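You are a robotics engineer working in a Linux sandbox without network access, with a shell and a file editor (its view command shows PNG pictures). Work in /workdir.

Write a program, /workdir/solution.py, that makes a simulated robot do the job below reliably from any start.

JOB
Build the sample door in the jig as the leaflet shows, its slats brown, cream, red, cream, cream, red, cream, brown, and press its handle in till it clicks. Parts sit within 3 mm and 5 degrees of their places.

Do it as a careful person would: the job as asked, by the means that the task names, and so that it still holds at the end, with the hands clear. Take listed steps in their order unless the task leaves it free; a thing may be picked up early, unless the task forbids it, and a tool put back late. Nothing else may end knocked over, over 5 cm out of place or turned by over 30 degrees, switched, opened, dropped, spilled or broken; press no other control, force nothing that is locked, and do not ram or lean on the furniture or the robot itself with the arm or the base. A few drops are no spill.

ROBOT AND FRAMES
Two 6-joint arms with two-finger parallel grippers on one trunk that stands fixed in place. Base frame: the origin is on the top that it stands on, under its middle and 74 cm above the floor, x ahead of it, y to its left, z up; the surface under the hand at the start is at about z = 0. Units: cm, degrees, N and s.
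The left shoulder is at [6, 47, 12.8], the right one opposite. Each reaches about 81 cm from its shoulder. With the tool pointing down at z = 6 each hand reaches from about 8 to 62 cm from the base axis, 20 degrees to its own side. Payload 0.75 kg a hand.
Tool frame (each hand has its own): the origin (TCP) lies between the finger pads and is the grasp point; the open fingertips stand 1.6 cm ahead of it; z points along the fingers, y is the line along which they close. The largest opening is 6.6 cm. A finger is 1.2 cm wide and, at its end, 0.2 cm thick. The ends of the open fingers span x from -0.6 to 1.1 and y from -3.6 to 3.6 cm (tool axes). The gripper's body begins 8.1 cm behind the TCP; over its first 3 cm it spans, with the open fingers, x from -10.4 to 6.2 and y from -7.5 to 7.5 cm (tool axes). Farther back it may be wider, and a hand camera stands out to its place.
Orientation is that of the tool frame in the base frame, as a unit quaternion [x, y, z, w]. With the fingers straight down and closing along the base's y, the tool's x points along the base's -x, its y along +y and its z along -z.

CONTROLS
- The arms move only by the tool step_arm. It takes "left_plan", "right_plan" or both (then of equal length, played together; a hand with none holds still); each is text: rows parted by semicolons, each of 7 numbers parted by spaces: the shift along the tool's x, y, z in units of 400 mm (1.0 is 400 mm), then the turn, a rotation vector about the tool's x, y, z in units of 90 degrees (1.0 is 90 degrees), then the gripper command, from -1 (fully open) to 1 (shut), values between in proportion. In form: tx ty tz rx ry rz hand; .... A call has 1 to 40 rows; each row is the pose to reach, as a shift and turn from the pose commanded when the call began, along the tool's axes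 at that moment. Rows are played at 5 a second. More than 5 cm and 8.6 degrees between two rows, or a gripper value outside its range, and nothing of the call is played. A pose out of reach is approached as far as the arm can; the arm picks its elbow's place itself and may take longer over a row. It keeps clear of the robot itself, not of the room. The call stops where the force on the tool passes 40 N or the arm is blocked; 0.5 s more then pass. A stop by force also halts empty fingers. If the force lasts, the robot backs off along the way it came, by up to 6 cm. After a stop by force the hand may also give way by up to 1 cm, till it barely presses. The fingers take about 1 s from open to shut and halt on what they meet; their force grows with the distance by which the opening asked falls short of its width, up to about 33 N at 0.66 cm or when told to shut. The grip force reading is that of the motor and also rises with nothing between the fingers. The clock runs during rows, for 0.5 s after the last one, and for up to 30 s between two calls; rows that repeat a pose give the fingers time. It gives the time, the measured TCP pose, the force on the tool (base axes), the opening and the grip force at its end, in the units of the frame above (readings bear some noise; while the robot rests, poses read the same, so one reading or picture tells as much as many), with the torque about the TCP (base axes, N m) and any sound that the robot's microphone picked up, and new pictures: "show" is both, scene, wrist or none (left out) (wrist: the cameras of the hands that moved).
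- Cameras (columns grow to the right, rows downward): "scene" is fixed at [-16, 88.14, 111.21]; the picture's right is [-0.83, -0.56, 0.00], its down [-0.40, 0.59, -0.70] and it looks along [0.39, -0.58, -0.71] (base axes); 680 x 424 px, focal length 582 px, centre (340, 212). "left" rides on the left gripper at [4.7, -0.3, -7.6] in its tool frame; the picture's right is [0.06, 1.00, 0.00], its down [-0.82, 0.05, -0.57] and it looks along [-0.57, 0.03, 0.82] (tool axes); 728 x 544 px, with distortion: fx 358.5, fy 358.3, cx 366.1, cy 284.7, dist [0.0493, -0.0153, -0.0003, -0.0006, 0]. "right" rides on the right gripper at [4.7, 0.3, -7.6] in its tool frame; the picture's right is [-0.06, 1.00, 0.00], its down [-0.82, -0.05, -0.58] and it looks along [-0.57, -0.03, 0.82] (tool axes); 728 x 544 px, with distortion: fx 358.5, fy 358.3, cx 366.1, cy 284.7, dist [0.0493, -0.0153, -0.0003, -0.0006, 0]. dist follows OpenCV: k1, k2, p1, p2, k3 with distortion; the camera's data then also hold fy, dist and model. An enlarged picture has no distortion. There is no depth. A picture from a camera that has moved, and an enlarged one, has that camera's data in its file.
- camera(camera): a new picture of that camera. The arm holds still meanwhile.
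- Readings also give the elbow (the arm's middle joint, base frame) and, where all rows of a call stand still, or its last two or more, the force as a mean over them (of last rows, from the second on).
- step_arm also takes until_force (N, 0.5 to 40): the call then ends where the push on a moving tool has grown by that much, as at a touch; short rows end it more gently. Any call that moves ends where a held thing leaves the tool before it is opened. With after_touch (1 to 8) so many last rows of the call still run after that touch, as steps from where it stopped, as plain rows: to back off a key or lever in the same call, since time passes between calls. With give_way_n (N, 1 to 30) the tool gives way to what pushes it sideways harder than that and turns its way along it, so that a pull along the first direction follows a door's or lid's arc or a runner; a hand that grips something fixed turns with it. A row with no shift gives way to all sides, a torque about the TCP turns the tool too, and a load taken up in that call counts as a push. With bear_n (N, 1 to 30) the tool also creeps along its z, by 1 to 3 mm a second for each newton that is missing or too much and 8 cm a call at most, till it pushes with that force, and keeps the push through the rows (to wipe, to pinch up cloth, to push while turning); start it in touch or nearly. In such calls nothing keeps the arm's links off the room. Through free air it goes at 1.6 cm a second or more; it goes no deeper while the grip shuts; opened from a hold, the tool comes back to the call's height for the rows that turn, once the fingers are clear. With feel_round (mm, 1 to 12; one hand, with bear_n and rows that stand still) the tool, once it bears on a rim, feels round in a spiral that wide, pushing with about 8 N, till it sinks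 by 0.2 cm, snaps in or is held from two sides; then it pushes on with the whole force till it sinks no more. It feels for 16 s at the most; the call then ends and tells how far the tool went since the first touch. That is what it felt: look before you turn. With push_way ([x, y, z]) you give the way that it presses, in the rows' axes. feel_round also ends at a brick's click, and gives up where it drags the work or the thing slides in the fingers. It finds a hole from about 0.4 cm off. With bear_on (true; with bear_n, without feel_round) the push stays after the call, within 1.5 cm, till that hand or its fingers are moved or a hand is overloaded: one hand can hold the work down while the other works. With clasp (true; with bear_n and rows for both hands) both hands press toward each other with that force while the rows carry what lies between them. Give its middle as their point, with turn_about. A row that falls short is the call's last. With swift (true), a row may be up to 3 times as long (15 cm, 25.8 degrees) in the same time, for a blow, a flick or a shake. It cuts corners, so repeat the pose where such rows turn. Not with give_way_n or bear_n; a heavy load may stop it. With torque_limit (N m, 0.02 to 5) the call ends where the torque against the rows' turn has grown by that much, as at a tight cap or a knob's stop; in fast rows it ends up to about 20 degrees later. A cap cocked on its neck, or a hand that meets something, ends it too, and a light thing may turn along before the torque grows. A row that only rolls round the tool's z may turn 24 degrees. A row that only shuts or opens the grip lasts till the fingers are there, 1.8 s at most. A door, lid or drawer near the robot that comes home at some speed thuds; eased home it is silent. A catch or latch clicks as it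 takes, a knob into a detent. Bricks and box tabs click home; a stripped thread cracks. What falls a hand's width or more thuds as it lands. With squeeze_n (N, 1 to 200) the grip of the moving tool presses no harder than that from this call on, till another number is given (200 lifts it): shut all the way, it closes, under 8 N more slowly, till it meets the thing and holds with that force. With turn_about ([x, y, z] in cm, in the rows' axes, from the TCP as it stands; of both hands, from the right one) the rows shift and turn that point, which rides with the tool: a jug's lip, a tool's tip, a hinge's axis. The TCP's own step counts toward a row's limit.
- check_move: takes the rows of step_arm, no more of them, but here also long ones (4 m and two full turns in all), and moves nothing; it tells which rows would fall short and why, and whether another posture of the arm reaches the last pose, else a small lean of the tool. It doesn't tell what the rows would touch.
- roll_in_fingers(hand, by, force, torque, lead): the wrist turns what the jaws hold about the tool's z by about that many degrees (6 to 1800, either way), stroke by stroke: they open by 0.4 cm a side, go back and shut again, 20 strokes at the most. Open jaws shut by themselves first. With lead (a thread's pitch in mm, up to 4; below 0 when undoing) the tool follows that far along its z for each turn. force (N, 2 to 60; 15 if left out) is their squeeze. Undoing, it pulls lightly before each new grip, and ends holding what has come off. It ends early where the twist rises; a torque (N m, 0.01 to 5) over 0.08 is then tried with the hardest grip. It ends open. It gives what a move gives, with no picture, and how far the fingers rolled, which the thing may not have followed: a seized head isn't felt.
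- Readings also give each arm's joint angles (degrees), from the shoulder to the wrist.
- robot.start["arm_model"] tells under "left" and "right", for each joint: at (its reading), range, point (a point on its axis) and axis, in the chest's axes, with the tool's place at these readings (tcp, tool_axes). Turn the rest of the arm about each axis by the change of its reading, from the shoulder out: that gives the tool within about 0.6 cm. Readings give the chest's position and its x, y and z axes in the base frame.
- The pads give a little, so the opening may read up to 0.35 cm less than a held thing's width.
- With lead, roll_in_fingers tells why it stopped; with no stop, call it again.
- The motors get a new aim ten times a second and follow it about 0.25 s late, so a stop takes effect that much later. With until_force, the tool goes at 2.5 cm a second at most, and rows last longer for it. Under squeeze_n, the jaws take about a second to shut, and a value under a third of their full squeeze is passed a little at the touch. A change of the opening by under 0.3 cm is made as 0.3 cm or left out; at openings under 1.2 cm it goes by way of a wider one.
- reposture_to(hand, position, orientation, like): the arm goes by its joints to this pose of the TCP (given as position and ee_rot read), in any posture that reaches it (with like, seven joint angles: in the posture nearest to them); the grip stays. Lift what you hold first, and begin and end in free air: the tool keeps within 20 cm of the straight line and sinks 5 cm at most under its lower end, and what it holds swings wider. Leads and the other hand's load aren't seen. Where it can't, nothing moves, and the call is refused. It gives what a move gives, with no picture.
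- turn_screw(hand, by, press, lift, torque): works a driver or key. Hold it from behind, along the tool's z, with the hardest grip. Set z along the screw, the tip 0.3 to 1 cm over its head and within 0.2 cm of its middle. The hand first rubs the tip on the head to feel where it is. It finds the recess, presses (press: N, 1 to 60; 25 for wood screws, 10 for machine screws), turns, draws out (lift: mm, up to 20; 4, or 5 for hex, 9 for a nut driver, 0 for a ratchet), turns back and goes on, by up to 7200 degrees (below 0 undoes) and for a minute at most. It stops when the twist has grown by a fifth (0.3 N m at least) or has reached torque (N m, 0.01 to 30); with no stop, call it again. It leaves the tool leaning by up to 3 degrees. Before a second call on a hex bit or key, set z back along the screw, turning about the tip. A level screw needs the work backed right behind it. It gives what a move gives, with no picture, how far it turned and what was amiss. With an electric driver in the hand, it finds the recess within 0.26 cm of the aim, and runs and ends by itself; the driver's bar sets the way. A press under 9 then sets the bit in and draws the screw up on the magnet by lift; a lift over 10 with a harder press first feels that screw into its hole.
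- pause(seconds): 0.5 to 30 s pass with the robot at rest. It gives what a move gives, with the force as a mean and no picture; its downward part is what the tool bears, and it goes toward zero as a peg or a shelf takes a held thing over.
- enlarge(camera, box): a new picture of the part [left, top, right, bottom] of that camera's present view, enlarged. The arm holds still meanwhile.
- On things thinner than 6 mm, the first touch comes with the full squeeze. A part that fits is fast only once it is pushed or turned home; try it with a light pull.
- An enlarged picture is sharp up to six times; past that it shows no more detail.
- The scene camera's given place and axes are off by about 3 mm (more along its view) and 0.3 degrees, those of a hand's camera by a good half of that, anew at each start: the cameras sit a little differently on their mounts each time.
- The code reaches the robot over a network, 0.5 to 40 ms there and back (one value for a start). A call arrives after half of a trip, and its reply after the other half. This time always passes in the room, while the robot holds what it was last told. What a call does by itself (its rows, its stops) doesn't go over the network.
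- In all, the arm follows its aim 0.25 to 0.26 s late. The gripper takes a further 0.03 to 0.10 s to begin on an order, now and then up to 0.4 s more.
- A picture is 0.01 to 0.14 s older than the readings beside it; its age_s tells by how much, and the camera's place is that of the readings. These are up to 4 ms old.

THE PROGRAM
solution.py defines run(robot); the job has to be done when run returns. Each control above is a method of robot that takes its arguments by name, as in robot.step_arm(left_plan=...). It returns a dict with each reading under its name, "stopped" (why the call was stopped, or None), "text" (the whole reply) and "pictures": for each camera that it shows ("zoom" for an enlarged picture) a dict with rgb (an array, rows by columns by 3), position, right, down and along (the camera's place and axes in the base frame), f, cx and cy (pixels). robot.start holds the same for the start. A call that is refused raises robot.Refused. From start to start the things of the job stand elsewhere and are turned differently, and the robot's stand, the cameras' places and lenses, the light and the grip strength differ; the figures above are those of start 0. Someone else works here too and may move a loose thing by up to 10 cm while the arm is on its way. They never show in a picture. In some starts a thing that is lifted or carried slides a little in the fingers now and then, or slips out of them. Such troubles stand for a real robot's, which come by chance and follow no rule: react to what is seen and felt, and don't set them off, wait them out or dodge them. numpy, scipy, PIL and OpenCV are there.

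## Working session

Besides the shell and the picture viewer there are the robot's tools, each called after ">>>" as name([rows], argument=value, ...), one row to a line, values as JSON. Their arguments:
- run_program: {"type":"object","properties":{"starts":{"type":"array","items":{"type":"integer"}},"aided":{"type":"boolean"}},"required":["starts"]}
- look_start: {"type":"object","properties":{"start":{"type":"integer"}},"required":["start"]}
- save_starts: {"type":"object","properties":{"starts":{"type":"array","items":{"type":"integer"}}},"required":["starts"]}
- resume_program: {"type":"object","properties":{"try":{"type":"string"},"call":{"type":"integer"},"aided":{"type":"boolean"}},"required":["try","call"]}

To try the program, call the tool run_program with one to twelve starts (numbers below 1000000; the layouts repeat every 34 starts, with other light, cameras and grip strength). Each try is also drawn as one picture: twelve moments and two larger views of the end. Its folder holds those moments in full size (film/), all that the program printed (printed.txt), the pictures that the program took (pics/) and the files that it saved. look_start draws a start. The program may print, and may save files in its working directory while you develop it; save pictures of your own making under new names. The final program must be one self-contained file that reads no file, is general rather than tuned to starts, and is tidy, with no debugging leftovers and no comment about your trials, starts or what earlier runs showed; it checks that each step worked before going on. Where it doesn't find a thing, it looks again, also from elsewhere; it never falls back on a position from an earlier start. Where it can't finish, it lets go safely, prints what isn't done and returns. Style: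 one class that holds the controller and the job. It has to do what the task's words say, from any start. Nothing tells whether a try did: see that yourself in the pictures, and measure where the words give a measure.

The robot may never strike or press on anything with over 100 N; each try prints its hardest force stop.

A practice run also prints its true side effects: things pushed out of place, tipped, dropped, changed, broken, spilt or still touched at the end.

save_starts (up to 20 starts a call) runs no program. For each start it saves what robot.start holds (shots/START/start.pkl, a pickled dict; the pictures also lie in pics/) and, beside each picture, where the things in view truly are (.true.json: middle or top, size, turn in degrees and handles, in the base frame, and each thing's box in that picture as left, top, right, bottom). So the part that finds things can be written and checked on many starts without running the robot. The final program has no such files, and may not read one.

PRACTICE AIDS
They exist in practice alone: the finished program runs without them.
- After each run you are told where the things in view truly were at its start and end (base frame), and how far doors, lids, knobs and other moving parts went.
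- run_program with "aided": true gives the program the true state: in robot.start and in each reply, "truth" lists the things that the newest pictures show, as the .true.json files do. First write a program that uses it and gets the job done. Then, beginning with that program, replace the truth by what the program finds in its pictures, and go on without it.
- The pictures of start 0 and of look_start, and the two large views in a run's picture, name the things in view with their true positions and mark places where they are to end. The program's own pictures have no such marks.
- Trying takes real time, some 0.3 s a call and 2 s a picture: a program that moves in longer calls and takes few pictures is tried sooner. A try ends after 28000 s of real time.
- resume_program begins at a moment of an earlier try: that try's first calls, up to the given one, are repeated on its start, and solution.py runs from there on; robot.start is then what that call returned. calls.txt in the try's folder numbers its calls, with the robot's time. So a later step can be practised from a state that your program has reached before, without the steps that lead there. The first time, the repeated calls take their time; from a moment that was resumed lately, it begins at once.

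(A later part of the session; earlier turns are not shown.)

```bash
cd /workdir; cat src/b_vision.py
```

```text
# ---------------------------------------------------------------- fitting shapes to pictures

def view_of(picture):
    tone = cv2.GaussianBlur(16 * np.sqrt(picture["rgb"].astype(np.float32)), (0, 0), 0.7)
    lens = picture.get("dist")
    return Record(rgb=picture["rgb"], tone=tone, size=np.array(tone.shape[1::-1]), screens=[],
                  pose=frame(picture["position"], [picture[axis] for axis in ("right", "down", "along")]),
                  focal=np.array([picture["f"], picture.get("fy", picture["f"])]),
                  centre=np.array([picture["cx"], picture["cy"]]) - 0.5, lens=np.zeros(4) if lens is None else lens[:4])


def project(view, points, pose=None):
    """The pixels of points; those behind the camera land far outside the picture."""
    local = carry(inverse(view.pose if pose is None else pose), points)
    x, y = np.moveaxis(local[..., :2] / np.maximum(local[..., 2:], 0.5), -1, 0)
    k1, k2, p1, p2 = view.lens
    r = np.minimum(x * x + y * y, 2.5)
    scale = 1 + k1 * r + k2 * r * r
    bent = np.stack([x * scale + 2 * p1 * x * y + p2 * (r + 2 * x * x),
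                     y * scale + 2 * p2 * x * y + p1 * (r + 2 * y * y)], -1)
    return np.where(local[..., 2:] > 0.5, bent * view.focal + view.centre, -1e4)


def in_picture(view, pixels, border=3):
    return ((pixels > border) & (pixels < view.size - border)).all(-1)


def sample(image, pixels):
    places = pixels.reshape(len(pixels), -1, 2).astype(np.float32)
    values = cv2.remap(image, places, None, cv2.INTER_LINEAR, borderMode=cv2.BORDER_REPLICATE)
    return values.reshape(*pixels.shape[:-1], -1)


def screens_of(view, bodies):
    return solids([(view.pose @ T, boxes) for T, boxes in view.screens] + [(b.pose, b.shape.boxes) for b in bodies])


def freedom(movers, about, spread):
    """Lets views and bodies move together in the frame about, by six standard deviations or a matrix root."""
    root = np.diag(spread)[:, np.nonzero(spread)[0]] if np.ndim(spread) == 1 else spread
    return Record(movers=movers, about=about.copy(), root=np.array(root, float))


def visible_sites(view, bodies, others, freedoms):
    """The edge pieces that a view should show, and how each freedom moves them across themselves, in pixels."""
    packed, rows = screens_of(view, bodies + others), []
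    for number, body in enumerate(bodies):
        sites, R = body.shape.sites, body.pose[:3, :3]
        middle, half = carry(body.pose, sites.middle), sites.half @ R.T
        ends = np.stack([middle - half, middle + half])
        pixels = project(view, ends)
        seen = in_picture(view, pixels).all(0) & (length(pixels[1] - pixels[0]) > 1.5)
        for end in ends:
            seen[seen] = ~hidden(packed, (end + 0.06 * sites.out @ R.T)[seen], view.pose[:3, 3])
        middle, along = middle[seen], (pixels[1] - pixels[0])[seen] / 2
        pixel, normal = project(view, middle), unit(along[:, ::-1] * (-1, 1))
        pull = np.stack([((project(view, middle + 1e-3 * e) - pixel) * normal).sum(-1) * 1e3 for e in np.eye(3)], -1)
        slopes = []
        for free in freedoms:
            sign = any(m is body for m in free.movers) - any(m is view for m in free.movers)
            twist = np.radians(np.cross(middle - free.about[:3, 3], pull))
            slopes.append(sign * np.hstack([pull @ free.about[:3, :3], twist @ free.about[:3, :3]]) @ free.root)
        rows.append((pixel, along, normal, np.hstack(slopes), length(pull), sites.edge[seen] + 1000 * number))
    return Record(**dict(zip(("pixel", "along", "normal", "slope", "scale", "edge"), map(np.concatenate, zip(*rows)))))


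def edge_strength(view, sites, offsets):
    """The colour step across each site at these offsets, with only its peaks kept apart, in units of the noise."""
    line = sites.pixel[:, None] + np.linspace(-1, 1, 7)[:, None] * sites.along[:, None]
    across = offsets[:, None] * sites.normal[:, None]
    sides = [sample(view.tone, line[:, None] + (across + side * sites.normal[:, None])[:, :, None]).mean(2)
             for side in (-0.75, 0.75)]
    strength = length(sides[1] - sides[0]) / view.noise
    peak = np.zeros(strength.shape, bool)
    peak[:, 1:-1] = (strength[:, 1:-1] >= strength[:, 2:]) & (strength[:, 1:-1] > strength[:, :-2])
    return strength, peak & in_picture(view, sites.pixel[:, None] + across, 1)


def edge_candidates(view, sites):
    """For each edge of the shapes, the straight lines in the picture that it may be."""
    reach = int(np.clip(3 * length(sites.slope).max(), 5, 70))
    strength, peak = edge_strength(view, sites, np.arange(-reach, reach + 1.0))
    evidence = np.where(peak, np.clip(np.log(strength / 2.5 + 1e-6), -0.5, 1.6), -0.5)
    evidence = np.maximum(evidence, maximum_filter(evidence, (1, 3)) * 0.8 - 0.1)
    evidence = np.pad(evidence, ((0, 0), (reach + 2, reach + 2)), constant_values=-0.5)
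    lines = []
    for edge in np.unique(sites.edge):
        index = np.nonzero(sites.edge == edge)[0]
        slope, run = sites.slope[index[[0, -1]]], length(sites.pixel[index] - sites.pixel[index[0]])
        spread, swing = length(slope.mean(0)) + 1, length(slope[1] - slope[0]) / 2 + 0.3
        offset, tilt = np.meshgrid(*[np.arange(-n, n + 1) for n in np.minimum([3 * spread, 3 * swing], reach).astype(int)])
        place = offset[..., None] + tilt[..., None] * (2 * run / max(run[-1], 1e-6) - 1)
        score = evidence[index, np.rint(place).astype(int) + 2 * reach + 2].sum(-1) * 2.2 / len(index) ** 0.5
        rank = score - 0.5 * (offset / spread) ** 2 - 0.5 * (tilt / swing) ** 2
        good = (rank == maximum_filter(rank, (5, 3))) & (score > 0.7)
        best = np.argsort(-rank[good])[:7]
        if len(best):
            lines.append(Record(slope=slope, ends=np.stack([offset - tilt, offset + tilt], -1)[good][best],
                                score=score[good][best], noise=0.9 + 0.03 * spread + 0.015 * sites.scale[index].mean()))
    return lines


def best_match(lines, start, width=150):
    """Beam search for the choice of lines that one motion explains best."""
    mean, spread, score = -start[None], np.eye(len(start))[None], np.zeros(1)
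    for line in sorted(lines, key=lambda line: -line.score.max()):
        cross = spread @ line.slope.T
        weight = inverse(line.slope @ cross + line.noise ** 2 * np.eye(2))
        miss = line.ends - (mean @ line.slope.T)[:, None]
        gain = (line.score - 0.5 * (miss @ weight * miss).sum(-1)
                + 0.5 * np.log(np.linalg.det(weight) * line.noise ** 4)[:, None])
        sure = (np.linalg.det(weight) * line.noise ** 4 > 0.1) & (gain.max(1) > 0)
        options = score[:, None] + np.c_[np.where(sure, -1e3, 0), np.where(gain > -4, gain, -1e3)]
        keep = np.argsort(-options.ravel())[:width]
        parent, choice = np.divmod(keep[options.ravel()[keep] > options.max() - 40], options.shape[1])
        blend = (cross @ weight)[parent] * (choice > 0)[:, None, None]
        mean = mean[parent] + (blend @ miss[parent, choice - 1][..., None])[..., 0]
        spread, score = spread[parent] - blend @ np.swapaxes(cross[parent], 1, 2), options[parent, choice]
    return start + mean[0]


def fit_edges(views, bodies, others, freedoms):
    """Moves views and bodies, as their freedoms allow, till the bodies' edges lie on those in the pictures.

    The other bodies only hide edges. Each body gets the number of its pieces of edge that were in view and the
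    share of them that was found; each freedom gets its step and the covariance that is left of that step.
    """
    starts = {id(mover): (mover, mover.pose.copy()) for free in freedoms for mover in free.movers}
    cuts = np.cumsum([0] + [free.root.shape[1] for free in freedoms])
    state = np.zeros(cuts[-1])
    offsets = np.arange(-4, 4.1, 0.5)
    for view in views:
        view.noise = max(1.0, np.median(length(view.tone[::5, 2::5] - view.tone[::5, :-2:5])) * 0.5)
    for tolerance in (None, None, 1.5, 1.0, 0.7, 0.7):
        sights = [(view, visible_sites(view, bodies, others, freedoms)) for view in views]
        sights = [(view, sites) for view, sites in sights if len(sites.edge)]
        if tolerance is None:
            state = best_match([line for sight in sights for line in edge_candidates(*sight)], state)
        else:
            normal, pull, tally = np.eye(len(state)), -state, np.zeros((2, len(bodies)))
            for view, sites in sights:
                strength, peak = edge_strength(view, sites, offsets)
                noise = tolerance * (0.8 + 0.01 * sites.scale)
                near = peak * np.minimum(strength, 8) / (1 + (offsets / noise[:, None]) ** 2)
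                pick = np.clip(near.argmax(1), 1, len(offsets) - 2)
                low, top, high = (strength[np.arange(len(pick)), pick + k] for k in (-1, 0, 1))
                miss = offsets[pick] + np.clip(0.25 * (low - high) / np.minimum(low - 2 * top + high, -1e-6), -0.5, 0.5)
                real = np.clip(top / 3 - 0.6, 0, 1) * peak.any(1)
                weight = real / (noise ** 2 + miss ** 2)
                normal += sites.slope.T @ (sites.slope * weight[:, None])
                pull += sites.slope.T @ (weight * miss)
                found = (real > 0.3) & (abs(miss) < 2 * noise)
                tally += [np.bincount(sites.edge // 1000, w, len(bodies)) for w in (None, found)]
            state = state + np.linalg.solve(normal, pull)
        for mover, pose in starts.values():
            mover.pose = pose
        for free, a, b in zip(freedoms, cuts, cuts[1:]):
            free.step = free.root @ state[a:b]
            for mover in free.movers:
                mover.pose = free.about @ pose_of(free.step) @ inverse(free.about) @ mover.pose
    for free, a, b in zip(freedoms, cuts, cuts[1:]):
        free.left = free.root @ inverse(normal)[a:b, a:b] @ free.root.T
    for body, shown, found in zip(bodies, *tally):
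        body.shown, body.found = shown, found / max(shown, 1)


# ---------------------------------------------------------------- finding things in a picture

EDGE_BINS = 12
# How much lighter, redder and yellower than the bench each stuff looks, as logarithms.
TINTS = {
    "bench": box((-1.2, 0.17), (-0.09, 0.055), 0.13),
    "cream": box((0.11, 1), (-0.17, 0.08), (-0.11, 0.3)),
    "red": box((-1.5, 0.2), (0.28, 1), (-0.2, 0.4)),
    "brown": box((-2, -0.2), (0.05, 0.28), (-0.2, 0.2)),
    "oak": box((-1.3, -0.04), (0.025, 0.22), (-0.2, 0.17)),
    "brass": box(3, (-0.3, 0.6), (0.25, 3)),
    "green": box((-1.3, 0.2), (-0.7, -0.16), 0.3),
    "paper": box((-0.45, 1.5), (-0.3, 0.02), (-0.7, -0.1)),
}
STUFFS = {"slat": ("cream", "red", "brown"), "rail": ("oak",), "slotted rail": ("oak",), "stile": ("oak",),
          "handle": ("brass",), "stand": ("green",), "jig": ("green",), "leaflet": ("paper",)}


def on_level(view, pixels, height):
    """The points at this height that the pixels show; rays that never get there land far away."""
    matrix = np.array([[view.focal[0], 0, view.centre[0]], [0, view.focal[1], view.centre[1]], [0, 0, 1]])
    flat = cv2.undistortPoints(pixels.reshape(-1, 1, 2).astype(float), matrix, np.array(view.lens, float))[:, 0]
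    rays = (np.c_[flat, np.ones(len(flat))] @ view.pose[:3, :3].T).reshape(pixels.shape[:-1] + (3,))
    return view.pose[:3, 3] + rays * (height - view.pose[2, 3]) / np.minimum(rays[..., 2:], -1e-3)


def on_bench(points):
    return (abs(points[..., :2] - (28, 0)) < (42, 62)).all(-1)


def tints_of(view, bench):
    """How much lighter, redder and yellower each pixel is than the bench around it; bench marks every fourth pixel."""
    red, green, blue = np.moveaxis(2 * np.log(view.tone + 8), -1, 0)
    tints = np.dstack([green, red - green, green - blue])
    coarse, unclipped = tints[2::4, 2::4], view.tone[2::4, 2::4, 0] < 252
    wooden = bench & unclipped & (coarse[..., 1] > 0.02) & (coarse[..., 2] > 0.03)
    base = np.zeros_like(coarse) + np.median(coarse[wooden] if wooden.any() else coarse.reshape(-1, 3), 0)
    for spread, dark, light in ((16, -0.6, 0.4), (9, -0.3, 0.2), (6, -0.17, 0.12)):
        off = coarse - base
        off[..., 1:] *= unclipped[..., None]
        plain = bench & (abs(off[..., 1:]) < (0.04, 0.08)).all(-1) & (off[..., 0] > dark) & (off[..., 0] < light)
        sums = np.dstack([off, np.ones_like(off[..., 0])]) * plain[..., None]
        near, wide = (cv2.GaussianBlur(sums, (0, 0), s) for s in (spread, 20))
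        base += np.dstack([near[..., :1] / (near[..., 3:] + 0.02), wide[..., 1:3] / (wide[..., 3:] + 0.02)])
    tints -= cv2.resize(base, view.size)
    tints[..., 1] = np.where(view.tone[..., 0] < 252, tints[..., 1], np.maximum(tints[..., 1], 0))
    return tints


def likeness(tints, stuff):
    """From 1 where the tints lie well within those of this stuff to -1 where they lie well outside."""
    low, high = TINTS[stuff]
    return np.clip((np.minimum(tints - low, high - tints) / (0.08, 0.025, 0.05)).min(-1), -1, 1)


def look_up(view, points):
    x, y = np.moveaxis(np.rint(project(view, points)).clip(0, view.size - 1).astype(int), -1, 0)
    return view.tints[y, x], view.free[y, x]


def hollow_score(view, model, poses):
    """From 1 where a shape's slot or groove shows dark between its lips to -1 where it should show and doesn't."""
    spots = [(x, y, model.half[2]) for y in (0, -0.6, 0.6) for x in np.linspace(-0.9, 0.9, 8) * model.hollow]
    tints, seen = (a.reshape(len(poses), 3, 8, -1) for a in look_up(view, carry(poses, spots)))
    darker = tints[:, 1:, :, 0].min(1) - tints[:, 0, :, 0]
    facing = unit(carry(inverse(poses), view.pose[None, :3, 3]))[:, 0, 2]
    return (np.clip(darker / 0.12 - 1, -1, 1) * seen.all((1, 3))).mean(1) * np.clip(facing / 0.25 - 0.6, 0, 1)


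def outline_score(view, model, stuffs, poses):
    """For poses of a shape: how well the picture bears them out, the stuff that fits best and the share in view."""
    sites = model.sites
    middle, half, out = sites.middle[sites.convex], sites.half[sites.convex], sites.out[sites.convex]
    facing = unit(carry(inverse(poses), view.pose[None, :3, 3]) - middle) * out
    which, site = np.nonzero(facing.max(-1) > 0)
    front, back = facing[which, site].max(-1), facing[which, site].min(-1)
    centres, halves, outs = (carry(poses, points)[which, site] for points in (middle, middle + half, middle + 0.3 * out))
    centre, along = project(view, centres), project(view, halves) - project(view, centres)
    x, y = np.rint(centre).clip(0, view.size - 1).astype(int).T
    edge = view.edges[np.rint(np.arctan2(along[:, 1], along[:, 0]) / np.pi * EDGE_BINS).astype(int) % EDGE_BINS, y, x]
    weight = np.minimum(length(along) / 2.5, 1) * np.minimum(front / 0.3, 1) * np.where(half[site, 0] > 0, 1, 1.5)
    tints, free = look_up(view, outs)
    rim = weight * view.free[y, x] * free * (back < 0) * (centres[:, 2] < 8)

    def mean(values, weights):
        return np.bincount(which, values * weights, len(poses)) / (np.bincount(which, weights, len(poses)) + 1.5)
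    top, seen = look_up(view, carry(poses, top_of(model, poses[0])))
    fills = np.array([(likeness(top, stuff) * seen).sum(1) / (seen.sum(1) + 1.5) for stuff in stuffs])
    around = np.max([likeness(tints, ground) for ground in view.grounds], 0)
    score = 2 * mean(edge, weight * view.free[y, x]) + 1.5 * fills.max(0) + mean(around, rim)
    score += 0.7 * hollow_score(view, model, poses) if model.hollow else 0
    return score / 4.5, fills.argmax(0), mean(view.free[y, x], weight)


def prepare_search(view, bodies, ledges=()):
    """Gives a view its line segments and maps of its edges, its tints and what the bodies and the robot leave free.

    The bodies' green tops at the heights in ledges count as free, too.
    """
    grid, packed = np.stack(np.meshgrid(*[np.arange(2, n, 4) for n in view.size]), -1), screens_of(view, bodies)

    def open_down_to(height):
        return ~hidden(packed, on_level(view, grid, height).reshape(-1, 3), view.pose[:3, 3]).reshape(grid.shape[:2])
    areas = [open_down_to(0)] + [open_down_to(height + 0.05) & ~open_down_to(height - 0.05) for height in ledges]
    areas = [cv2.erode(area.astype(np.uint8), np.ones((3, 3))) for area in areas]
    view.tints = tints_of(view, (areas[0] > 0) & on_bench(on_level(view, grid, 0)))
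    view.grounds = ("bench", "green") if ledges else ("bench",)
    view.free = cv2.resize(sum(areas), view.size, interpolation=cv2.INTER_NEAREST) > 0
    view.free[:3], view.free[-3:], view.free[:, :3], view.free[:, -3:] = False, False, False, False
    gx, gy = (cv2.Sobel(view.tone, -1, *order, scale=1.5 / 8) for order in ((1, 0), (0, 1)))
    maps, steps, total = [], np.linspace(-3.5, 3.5, 15), np.ones((1, 3))
    for angle in np.arange(EDGE_BINS) * np.pi / EDGE_BINS:
        cos, sin, streak = float(np.cos(angle)), float(np.sin(angle)), np.zeros((9, 9), np.float32)
        np.add.at(streak, tuple(np.rint(4 + np.outer((sin, cos), steps)).astype(int)), 1 / len(steps))
        across, along = (np.sqrt(cv2.transform(cv2.filter2D(a * gx + b * gy, -1, streak) ** 2, total))
                         for a, b in ((-sin, cos), (cos, sin)))
        ridge = across - 0.7 * cv2.GaussianBlur(across, (0, 0), 3.0) - along
        evidence = np.clip(np.log(np.maximum(ridge, 1e-3) / 1.5), -1, 1.2)
        maps.append(np.maximum(evidence, cv2.dilate(evidence, np.ones((3, 3))) - 0.4))
    view.edges = np.array(maps)
    finder = cv2.createLineSegmentDetector(quant=1.2)
    found = [finder.detect(view.tone[..., k].astype(np.uint8))[0] for k in (0, 2)]
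    segments = np.concatenate([np.zeros((0, 1, 4))] + [lines for lines in found if lines is not None]).reshape(-1, 2, 2)
    middle = segments.mean(1).astype(int).clip(0, view.size - 1)
    view.segments = segments[view.free[middle[:, 1], middle[:, 0]] & (length(segments[:, 1] - segments[:, 0]) > 18)]


def guesses(view, model, rest):
    """Poses of a resting shape that put one of its long edges on a line segment of the picture, from either end."""
    sites, segments, poses = model.sites, np.concatenate([view.segments, view.segments[:, ::-1]]), []
    for edge in np.unique(sites.edge[sites.convex & (sites.half[:, 0] > 0)]):
        middles, halves = sites.middle[sites.edge == edge], sites.half[sites.edge == edge]
        half = halves.sum(0) / 0.72
        ends = carry(rest, middles.mean(0) + np.array([-half, half]))
        for start, stop in (ends, ends[::-1]) if half[0] > 0.6 * model.half[0] else ():
            first, share = on_level(view, segments[:, 0], start[2]), np.ones(len(segments))
            for _ in range(3):
                run = on_level(view, segments[:, 1], start[2] + np.minimum(share, 1)[:, None] * (stop[2] - start[2])) - first
                share = length(run) / length(stop - start)
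            found = shift(*first.T) @ turn("z", heading_of(run) - heading_of(stop - start)) @ shift(*-start)
            poses.append(found[(share > 0.2) & (share < 1.15) & on_bench(found[:, :3, 3])])
    return np.concatenate(poses)


def polish(view, kind, rest, poses, random):
    """Moves places on the bench to where the picture bears a resting thing out best; gives them as sightings."""
    model, stuffs, sway = SHAPES[kind], STUFFS[kind], (np.arange(24) % 2)[:, None]
    for scale in (1, 0.6, 0.3, 0.15):
        along, across, angle = random.normal(0, scale, (3, 24, len(poses))) * (np.arange(24) > 0)[:, None]
        tries = poses @ shift(1.6 * along * (1 - 0.8 * sway), 0.25 * across * sway, 0) @ turn("z", 1.5 * angle * sway)
        rated = [a.reshape(24, -1) for a in outline_score(view, model, stuffs, tries.reshape(-1, 4, 4) @ rest)]
        best = (rated[0] + 0.3 * np.minimum(rated[2], 0.6)).argmax(0)
        poses, scores, choices, shares = (a[best, np.arange(len(poses))] for a in (tries, *rated))
    ranks = scores + 0.6 * shares - 0.005 * length(poses[:, :3, 3] - view.pose[:3, 3])
    return [Record(kind=kind, shape=model, pose=pose @ rest, stuff=stuffs[choice], score=score, share=share, rank=rank,
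                   inspected=False, examined=False)
            for pose, choice, score, share, rank in zip(poses, choices, scores, shares, ranks)]


def search(view, kind, rest, random, count=20):
    """The likely sightings of a resting thing in a prepared view."""
    poses, best = guesses(view, SHAPES[kind], rest) if len(view.segments) else [], []
    if len(poses):
        top, seen = look_up(view, carry(poses @ rest, top_of(SHAPES[kind], rest)[::4]))
        poses = poses[np.max([((likeness(top, stuff) > 0) * seen).sum(1) for stuff in STUFFS[kind]], 0) >= 2]
    if len(poses):
        score, _, share = outline_score(view, SHAPES[kind], STUFFS[kind], poses @ rest)
        rank = score + 0.3 * np.minimum(share, 0.6)
        while len(best) < count and rank.max() > 0.25:
            best.append(poses[rank.argmax()])
            near = inverse(best[-1]) @ poses
            rank[(abs(near[:, :2, 3]) < (3, 0.5)).all(1) & (near[:, 0, 0] > 0.995)] = -np.inf
    return polish(view, kind, rest, np.array(best), random) if best else []


def covered(view, thing, others):
    """The share of a thing's top that lies, in the picture, within the other things."""
    if not others:
        return 0.0
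    eye, spots = view.pose[:3, 3], carry(thing.pose, top_of(thing.shape, thing.pose))
    beyond = eye + (spots - eye) * (1 + 8 / length(spots - eye))[:, None]
    return hidden(solids([(other.pose, other.shape.bounds + [[-0.2], [0.2]]) for other in others]), beyond, eye).mean()


def overlap(view, thing, other):
    return max(covered(view, thing, [other]), covered(view, other, [thing]))
```

```bash
cd /workdir; cat src/c_control.py
```

```text
# ---------------------------------------------------------------- the controller and the job

# What may be amiss in an arm, as standard deviations: its foot, its camera's mount, and for each joint an offset,
# a give under load and a wave. The first three numbers place both arms against the jig.
ARM_DOUBT = np.r_[0.25, 0.25, 0.2, 0.2, 0.2, 0.2, 0.17, 0.17, 0.2, 0.2, 0.2, 0.2,
                  1.5, 1.5, 1.5, 3, 3, 3, 0, 0.1, 0.1, 0.7, 0.7, 0.7, [0.25] * 12]
DOUBT = np.r_[2, 2, 4, ARM_DOUBT, ARM_DOUBT]
CAMERA_DOUBT = np.array([0.12, 0.12, 0.12, 0.15, 0.15, 0.15])
JOINT_WEIGHT = np.array([1.3, 1.2, 1.0, 0.5, 0.6, 0.35])
FRICTION, SAG = np.array([0.13, 0.6, 0.42, 0.17, 0.17, 0.15]), 0.14
BENCH = np.stack(np.meshgrid(np.arange(-6, 70, 3.0), np.arange(-60, 58, 3.0), 0, indexing="ij"), -1)[:, :, 0]
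PARKED = {hand: np.array([0.0, -25, 105, 0, 100, 0]) for hand in HANDS}


class Setback(Exception):
    """A step didn't work out; the job goes on from what is then seen."""


class Stuck(Exception):
    """The job can't go on."""


class DoorBuilder:
    def __init__(self, robot):
        self.robot, self.reading = robot, robot.start
        self.random = np.random.default_rng(1)
        self.errors, self.doubt = np.zeros(len(DOUBT)), np.diag(DOUBT ** 2)
        self.arms = {}
        for hand in HANDS:
            tool, lens = self.read_pose(hand), view_of(robot.start["pictures"][hand])
            self.arms[hand] = Record(aim=tool, adrift=True, goal=self.read_joints(hand), way=np.zeros(6),
                                     trim=np.zeros(6), opening=OPEN, held=None,
                                     mount=inverse(tool) @ lens.pose, lens=lens)
        self.jig, self.loose, self.built, self.confirmed, self.clicked = None, [], [], 0, False
        self.fixtures, self.unseen, self.surveyed = {}, np.ones(BENCH.shape[:2]), False
        self.disturbed, self.failed_grasps = False, []

    # ------------------------------------------------------------ where the arms truly are

    def read_pose(self, hand):
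        return frame(self.reading[hand + "_position"], Rotation.from_quat(self.reading[hand + "_ee_rot"]).as_matrix().T)

    def read_joints(self, hand):
        return joints_for(shoulder_of(hand), self.read_pose(hand))

    def width(self, hand):
        return self.reading[hand + "_grip_width"]

    def arm_errors(self, hand, errors=None):
        errors = self.errors if errors is None else errors
        first = 3 + len(ARM_DOUBT) * HANDS.index(hand)
        return errors[..., first:first + len(ARM_DOUBT)].reshape(errors.shape[:-1] + (-1, 6)).swapaxes(0, -2)

    def shoulder(self, hand, errors=None):
        x, y, angle = (self.errors if errors is None else errors)[..., :3].T
        common = shift(36 + x, y, 0) @ turn("z", angle) @ shift(-36, 0, 0)
        return common @ shoulder_of(hand) @ pose_of(self.arm_errors(hand, errors)[0])

    def bend(self, hand, read, errors=None):
        """By how much the joints truly differ from their readings."""
        offset, give, sine, cosine = self.arm_errors(hand, errors)[2:]
        return offset + give * gravity_load(read) + sine * np.sin(np.radians(read)) + cosine * np.cos(np.radians(read))

    def mount(self, hand, errors=None):
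        return self.arms[hand].mount @ pose_of(self.arm_errors(hand, errors)[1])

    def camera_pose(self, hand, read, errors=None):
        joints = read + self.bend(hand, read, errors)
        return link_poses(self.shoulder(hand, errors), joints)[2] @ self.mount(hand, errors)

    def joints(self, hand):
        read = self.read_joints(hand)
        return read + self.bend(hand, read)

    def tool(self, hand):
        return link_poses(self.shoulder(hand), self.joints(hand))[2]

    def solve(self, hand, tools):
        return joints_for(self.shoulder(hand), tools)

    def take_picture(self, hand, points=None):
        """A picture from a hand; with points, enlarged to just hold them."""
        if points is None:
            picture = self.robot.camera(camera=hand)["pictures"][hand]
        else:
            lens = self.arms[hand].lens
            pixels = project(lens, points, self.tool(hand) @ self.mount(hand)).clip(0, lens.size)
            half = lens.size * np.clip((np.ptp(pixels, axis=0) / lens.size).max() / 2, 0.12, 0.5)
            middle = ((pixels.min(0) + pixels.max(0)) / 2).clip(half, lens.size - half)
            window = np.rint(np.r_[middle - half, middle + half]).astype(int).tolist()
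            picture = self.robot.enlarge(camera=hand, box=window)["pictures"]["zoom"]
        view = view_of(picture)
        view.hand, view.read = hand, joints_for(shoulder_of(hand), view.pose @ inverse(self.arms[hand].mount))
        view.pose = self.camera_pose(hand, view.read)
        view.screens = self.screens(hand, view.pose)
        return view

    def screens(self, hand, camera):
        """The robot's own boxes, a little larger, as seen from a camera."""
        pad = np.array([[-1] * 3, [1] * 3])
        own, opening = self.arm_boxes(hand), self.width(hand) + (0.42 if self.arms[hand].held else 0)
        return ([(inverse(self.mount(hand)), finger_boxes(opening) + 0.06 * pad)]
                + [(inverse(camera) @ T, boxes + 0.2 * pad)
                   for T, boxes in own[:2] + self.arm_boxes(OTHER[hand]) + [(np.eye(4), FURNITURE)]])

    def camera_freedom(self, view, riders=()):
        """Puts a view where the arm's model has it, and gives the freedom that the model leaves it."""
        view.pose = self.camera_pose(view.hand, view.read)
        nudged = self.camera_pose(view.hand, view.read, self.errors + 0.01 * np.eye(len(DOUBT)))
        slope = step_of(inverse(view.pose) @ nudged).T / 0.01
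        spread = slope @ self.doubt @ slope.T
        spread += np.diag(CAMERA_DOUBT ** 2 + 0.003 * np.diag(spread))
        free = freedom([view, *riders], view.pose, np.linalg.cholesky(spread))
        free.slope = slope
        return free

    def learn(self, free):
        """Improves the arm's model by what a fit has found out about its camera."""
        spread = free.root @ free.root.T
        gain = self.doubt @ free.slope.T @ inverse(spread)
        self.errors = self.errors + gain @ free.step
        self.doubt = self.doubt - gain @ (spread - free.left) @ gain.T

    # ------------------------------------------------------------ keeping clear

    def arm_boxes(self, hand, joints=None, opening=None):
        upper, fore, tool = link_poses(self.shoulder(hand), self.joints(hand) if joints is None else joints)
        fingers = finger_boxes(self.width(hand) if opening is None else opening)
        return [(upper, UPPER_ARM_BOXES), (fore, FOREARM_BOXES), (tool, HAND_BOXES), (tool, fingers)]

    def fixed(self):
        return [self.jig, *self.fixtures.values(), *self.built]

    def things(self):
        return self.fixed() + self.loose

    def room(self, without=()):
        """Everything that stands in the arms' way, as pairs of a pose and boxes."""
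        pairs = [(np.eye(4), TABLE), (np.eye(4), FURNITURE)]
        leaflet = self.fixtures.get("leaflet")
        if leaflet:
            wall = box((leaflet.pose[0, 3] + 19, 150), 150, (0, 150))
            pairs += [(leaflet.pose, box(22, (0, 15), (0, 30))), (np.eye(4), wall)]
        else:
            pairs += [(np.eye(4), UNSEEN_BACK)]
        pairs += [(self.jig.pose, JIG_HULL)] if self.jig else [(np.eye(4), box(70, 40, (0, 8)))]
        things = self.loose + self.built + [thing for thing in self.fixtures.values() if thing is not leaflet]
        return pairs + [(thing.pose, thing.shape.bounds) for thing in things if not among(thing, without)]

    def other_arm(self, hand):
        other = OTHER[hand]
        held = self.arms[other].held
        return self.arm_boxes(other) + ([(self.tool(other) @ held.grasp, held.shape.bounds)] if held else [])

    def gap_meter(self, hand, pairs, opening=None, held=None):
        """A function that gives, for rows of joint angles, how far the arm and its load stay from the boxes."""
        packed, shoulder = solids(pairs), self.shoulder(hand)
        tool = [ARM_SPHERES[2], finger_spheres(self.width(hand) if opening is None else opening)]
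        if held is not None:
            tool.append(np.c_[carry(held.grasp, held.shape.spheres[:, :3]), held.shape.spheres[:, 3]])
        spheres = ARM_SPHERES[:2] + [np.vstack(tool)]
        radii = np.concatenate([s[:, 3] for s in spheres])

        def gaps(joints):
            links = link_poses(shoulder, np.reshape(joints, (-1, 6)))
            return gap_to(packed, np.concatenate([carry(T, s[:, :3]) for T, s in zip(links, spheres)], 1), radii)
        return gaps

    def gap_to_other(self, hand, joints=None):
        """How near an arm and its load come to the other arm, now or in these rows of joint angles."""
        gaps = self.gap_meter(hand, self.other_arm(hand), held=self.arms[hand].held)
        return gaps(self.joints(hand) if joints is None else joints).min()

    def find_path(self, hand, goal, tries=150):
        """Corners of a way in joint angles that keeps clear of everything, or None."""
        start, held = self.joints(hand), self.arms[hand].held
        meter = self.gap_meter(hand, self.room() + self.other_arm(hand), held=held)
        ends = np.array([start, goal])

        def gaps(joints):
            own = np.minimum(own_gap(joints), load_gap(joints, held) if held else np.inf)
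            return np.minimum(meter(joints), own + 1.5)

        def cost(a, b):
            return length((a - b) * JOINT_WEIGHT)

        def clear(a, b):
            rows = np.linspace(a, b, 2 + int(cost(a, b) / 2.5))
            need = np.minimum(3.0, (end_gaps - 0.15 + 0.12 * cost(rows[:, None], ends)).min(1))
            return all((gaps(rows[k::4]) >= need[k::4]).all() for k in range(min(4, len(rows))))

        end_gaps = gaps(ends)
        if clear(start, goal):
            return [start, goal]
        trees, found = [[[start]], [[goal]]], []
        for attempt in range(tries):
            side = attempt % 2
            branch = trees[side][int(len(trees[side]) * self.random.random() ** 3)]
            node = branch[-1] + (ends[1 - side] - branch[-1]) * self.random.uniform(0, 0.6)
            node = np.clip(node + self.random.normal(0, 1, 6) * self.random.uniform(4, 20) / JOINT_WEIGHT
                           - (0, 8, 0, 0, 0, 0), *JOINT_RANGE)
            if gaps(node)[0] < 3 or not clear(branch[-1], node):
                continue
            trees[side].append(branch + [node])
            for twig in sorted(trees[1 - side], key=lambda twig: cost(twig[-1], node) + 15 * len(twig))[:2]:
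                if clear(node, twig[-1]):
                    found.append((branch + [node] + twig[::-1])[::1 - 2 * side])
                    break
            if len(found) >= 4:
                break
        if not found:
            return None
        way = min(found, key=lambda way: sum(cost(a, b) + 8 for a, b in itertools.pairwise(way)))
        for k in list(range(len(way) - 2, 0, -1)):
            if clear(way[k - 1], way[k + 1]):
                del way[k]
        for k, share in itertools.product(range(1, len(way) - 1), (0.5, 0.3)):
            node = way[k] + share * ((way[k - 1] + way[k + 1]) / 2 - way[k])
            if clear(way[k - 1], node) and clear(node, way[k + 1]):
                way[k] = node
        return way

    # ------------------------------------------------------------ moving

    def send(self, hand, aims):
        """Plays these aims as rows, with more rows where they lie far apart. True if nothing cut it short."""
        arm, rows = self.arms[hand], []
        for before, after in itertools.pairwise([arm.aim, *aims]):
            far, angle = apart(before, after)
            count = 1 + int(max(far / 4.8, angle / 8.2))
            rows += list(between(before, after, np.arange(1, count + 1) / count))
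        while rows:
            steps = step_of(inverse(arm.aim) @ np.array(rows[:40]))
            count = np.argmax(np.r_[length(steps[:, 3:]), 180] > 150)
            numbers = np.c_[steps[:count] / ([40] * 3 + [90] * 3), np.full(count, 1 - 2 * arm.opening / OPEN)]
            plan = ";".join(" ".join(f"{number:.6f}" for number in row) for row in numbers)
            self.reading = self.robot.step_arm(**{hand + "_plan": plan})
            arm.aim, rows = rows[count - 1], rows[count:]
            self.clicked |= any(sound in str(self.reading.get("heard")) for sound in ("snap", "click"))
            if self.reading["stopped"] or "out of reach" in self.reading["text"]:
                arm.aim, arm.goal, arm.adrift = self.read_pose(hand), self.read_joints(hand), True
                return False
        return True

    def anchor(self, hand):
        """Gives the arm an aim that is known exactly, which it isn't at the start or after a stop."""
        arm, aim = self.arms[hand], shift(0, 0, 0.5) @ self.read_pose(hand)
        try:
            self.reading = self.robot.reposture_to(hand=hand, position=aim[:3, 3].tolist(),
                                                   orientation=Rotation.from_matrix(aim[:3, :3]).as_quat().tolist(),
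                                                   like=list(self.reading[hand + "_joint angles"]))
        except self.robot.Refused:
            return
        arm.aim, arm.goal, arm.adrift = aim, self.read_joints(hand), bool(self.reading["stopped"])

    def play(self, hand, joints):
        """Takes the arm through rows of true joint angles, with its aim ahead by what friction and weight take."""
        arm = self.arms[hand]
        read = joints - self.bend(hand, joints - self.bend(hand, joints))
        aims = read + arm.trim - SAG * gravity_load(read)
        for row, aim in zip(read, aims):
            arm.way, arm.goal = np.clip(arm.way + (row - arm.goal) / 0.06, -1, 1), row
            aim += FRICTION * arm.way
        return self.send(hand, link_poses(shoulder_of(hand), aims)[2])

    def glide(self, hand, tools, pace=1.5):
        """Moves the tool on straight lines through these poses, by about pace cm a row."""
        rows, here = [], link_poses(self.shoulder(hand), self.arms[hand].goal + self.bend(hand, self.arms[hand].goal))[2]
        for before, after in itertools.pairwise([here, *tools]):
            far, angle = apart(before, after)
            count = int(np.ceil(max(far, angle / 4, 0.01) / pace))
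            rows += list(between(before, after, np.arange(1, count + 1) / count))
        joints = self.solve(hand, np.array(rows))
        if slack(joints).min() < -2.5:
            raise Setback(f"the {hand} arm can't follow this line")
        if not self.arms[OTHER[hand]].held and self.gap_to_other(hand, joints) < min(1.2, self.gap_to_other(hand) - 0.1):
            self.step_aside(OTHER[hand])
        return self.play(hand, joints)

    def step_aside(self, hand):
        way = self.find_path(hand, PARKED[hand], 400)
        if way is None:
            raise Setback(f"the {hand} arm can't get out of the way")
        self.follow(hand, way)

    def settle(self, hand, tool, within=0.12, tries=5):
        """Nudges the joints till the tool is at this pose or meets something; gives the distance that is left.

        The wrist moves in jerks, so the big joints make up for it.
        """
        arm, trim = self.arms[hand], self.arms[hand].trim
        for attempt in range(tries + 1):
            now, wanted = self.tool(hand), tool.copy()
            far, angle = apart(now, tool)
            if unit(now[:3, 3] - tool[:3, 3]) @ self.reading[hand + "_force"] > 12:
                arm.trim = trim
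                self.glide(hand, [now])
                break
            if attempt == tries or (far < within and angle < 0.55):
                break
            if angle < 0.45:
                wanted[:3, :3] = now[:3, :3]
            error = np.clip(self.solve(hand, wanted) - self.joints(hand), -1.5, 1.5)
            error[3:] *= abs(error[3:]) > 0.17
            way = np.where(abs(error) > 0.04, np.sign(error), arm.way)
            nudge = error * (1 if attempt < 2 else 0.75) + 0.85 * FRICTION * (way - arm.way)
            aim = joints_for(shoulder_of(hand), arm.aim) + nudge
            arm.way, arm.goal = way, self.read_joints(hand) + error
            arm.trim = np.clip(aim - arm.goal + SAG * gravity_load(arm.goal) - FRICTION * way, -1.5, 1.5)
            if not self.play(hand, (arm.goal + self.bend(hand, arm.goal))[None]):
                return np.inf
        return far

    def grip(self, hand, opening):
        arm = self.arms[hand]
        arm.opening = min(opening, OPEN)
        self.send(hand, [arm.aim])
        for _ in range(3):
            before = self.width(hand)
            if abs(before - arm.opening) < 0.2:
                break
            self.send(hand, [arm.aim])
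            if abs(self.width(hand) - before) < 0.03:
                break

    def follow(self, hand, way):
        """Goes along the corners of a way, easing into and out of each."""
        if self.arms[hand].adrift:
            self.anchor(hand)
        rows = []
        for a, b in itertools.pairwise(way):
            fine = np.linspace(a, b, 30)
            far, angle = apart(*(link_poses(np.eye(4), part)[2] for part in (fine[:-1], fine[1:])))
            effort = np.max([far / 4.2, angle / 7.6, np.full(29, abs(b - a).max() / 29 / 9)], 0) + 1e-6
            effort = np.r_[0, np.cumsum(effort)]
            strides = np.minimum(np.arange(1, np.ceil(effort[-1]) + 3), 2.5)
            strides = np.minimum(strides, strides[::-1])
            shares = np.interp(np.cumsum(strides) / strides.sum(), effort / effort[-1], np.linspace(0, 1, 30))
            rows += list(a + np.outer(shares, b - a))
        self.arms[hand].trim = np.zeros(6)
        if not self.play(hand, np.array(rows)):
            raise Setback(f"the {hand} arm was stopped on its way")

    def go(self, hand, goal, then=()):
        """Moves an arm to these joint angles; the other makes way for that, and for the rows that then follow."""
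        other = OTHER[hand]
        crowded = self.gap_to_other(hand, np.vstack([goal, *then])) < (0.3 if self.arms[other].held else 2)
        way = None if crowded else self.find_path(hand, goal)
        if way is None and not self.arms[other].held:
            with suppress(Setback):
                self.step_aside(other)
        if way is None and self.gap_to_other(hand, goal) > 0.3:
            way = self.find_path(hand, goal, 500)
        if way is None:
            raise Setback(f"no free way for the {hand} arm")
        self.follow(hand, way)

    # ------------------------------------------------------------ looking

    def viewpoint(self, hand, points, toward, distance, leeway=15.0, avoid=(), glass=(), without=()):
        """Joint angles at which a hand's camera sees the points, from about this direction and distance, or None.

        The boxes in avoid are kept clear of and looked past; those in glass and the things in without are only kept clear of.
        """
        count, middle = 1500, points.mean(0)
        back = unit(unit(np.array(toward, float)) + self.random.normal(0, np.radians(leeway), (count, 3)))
        far = distance * self.random.uniform(0.85, 1.3, count)
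        right = unit(np.cross(back, self.random.normal(size=(count, 3))))
        cameras = shift(*(middle + back * far[:, None]).T)
        cameras[:, :3, :3] = np.stack([right, np.cross(right, back), -back], -1)
        cameras = cameras @ turn("x", -self.random.uniform(5, 28, count))
        mount = self.mount(hand)
        joints = self.solve(hand, cameras @ inverse(mount))
        cost = (np.degrees(np.arccos(np.clip(back @ unit(np.array(toward, float)), -1, 1))) / leeway
                + 3 * abs(far / distance - 1) + length((joints - self.joints(hand)) * JOINT_WEIGHT) / 60)
        lens = self.arms[hand].lens
        pixels = project(lens, points, cameras)
        fingers = solids([(inverse(mount), finger_boxes(self.width(hand)))])
        chosen = np.nonzero(slack(joints) > 3)[0]
        local = carry(inverse(cameras[chosen]), points)
        seen = in_picture(lens, pixels[chosen], 15) & ~hidden(fingers, local.reshape(-1, 3), np.zeros(3)).reshape(local.shape[:2])
        cost[chosen] += 8 * (1 - seen.mean(1))
        gaps = self.gap_meter(hand, self.room() + [*avoid, *glass], held=self.arms[hand].held)
        blockers, best = solids(self.room(without)[1:] + list(avoid)), (np.inf, None)
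        for k in chosen[np.argsort(cost[chosen])][:120]:
            if cost[k] < best[0] and gaps(joints[k])[0] > 2.5:
                best = min(best, (cost[k] + 8 * hidden(blockers, points, cameras[k, :3, 3]).mean(), k))
        if best[1] is None and leeway < 45:
            return self.viewpoint(hand, points, toward, 1.05 * distance, leeway + 12, avoid, glass, without)
        return None if best[1] is None else joints[best[1]]

    def sight_jig(self, view):
        """Fits the jig in a view and learns from it where that arm truly is."""
        free = self.camera_freedom(view)
        fit_edges([view], [self.jig], self.things()[1:], [free])
        good = self.jig.shown > 50 and self.jig.found > 0.75
        if good:
            self.learn(free)
        return good
```

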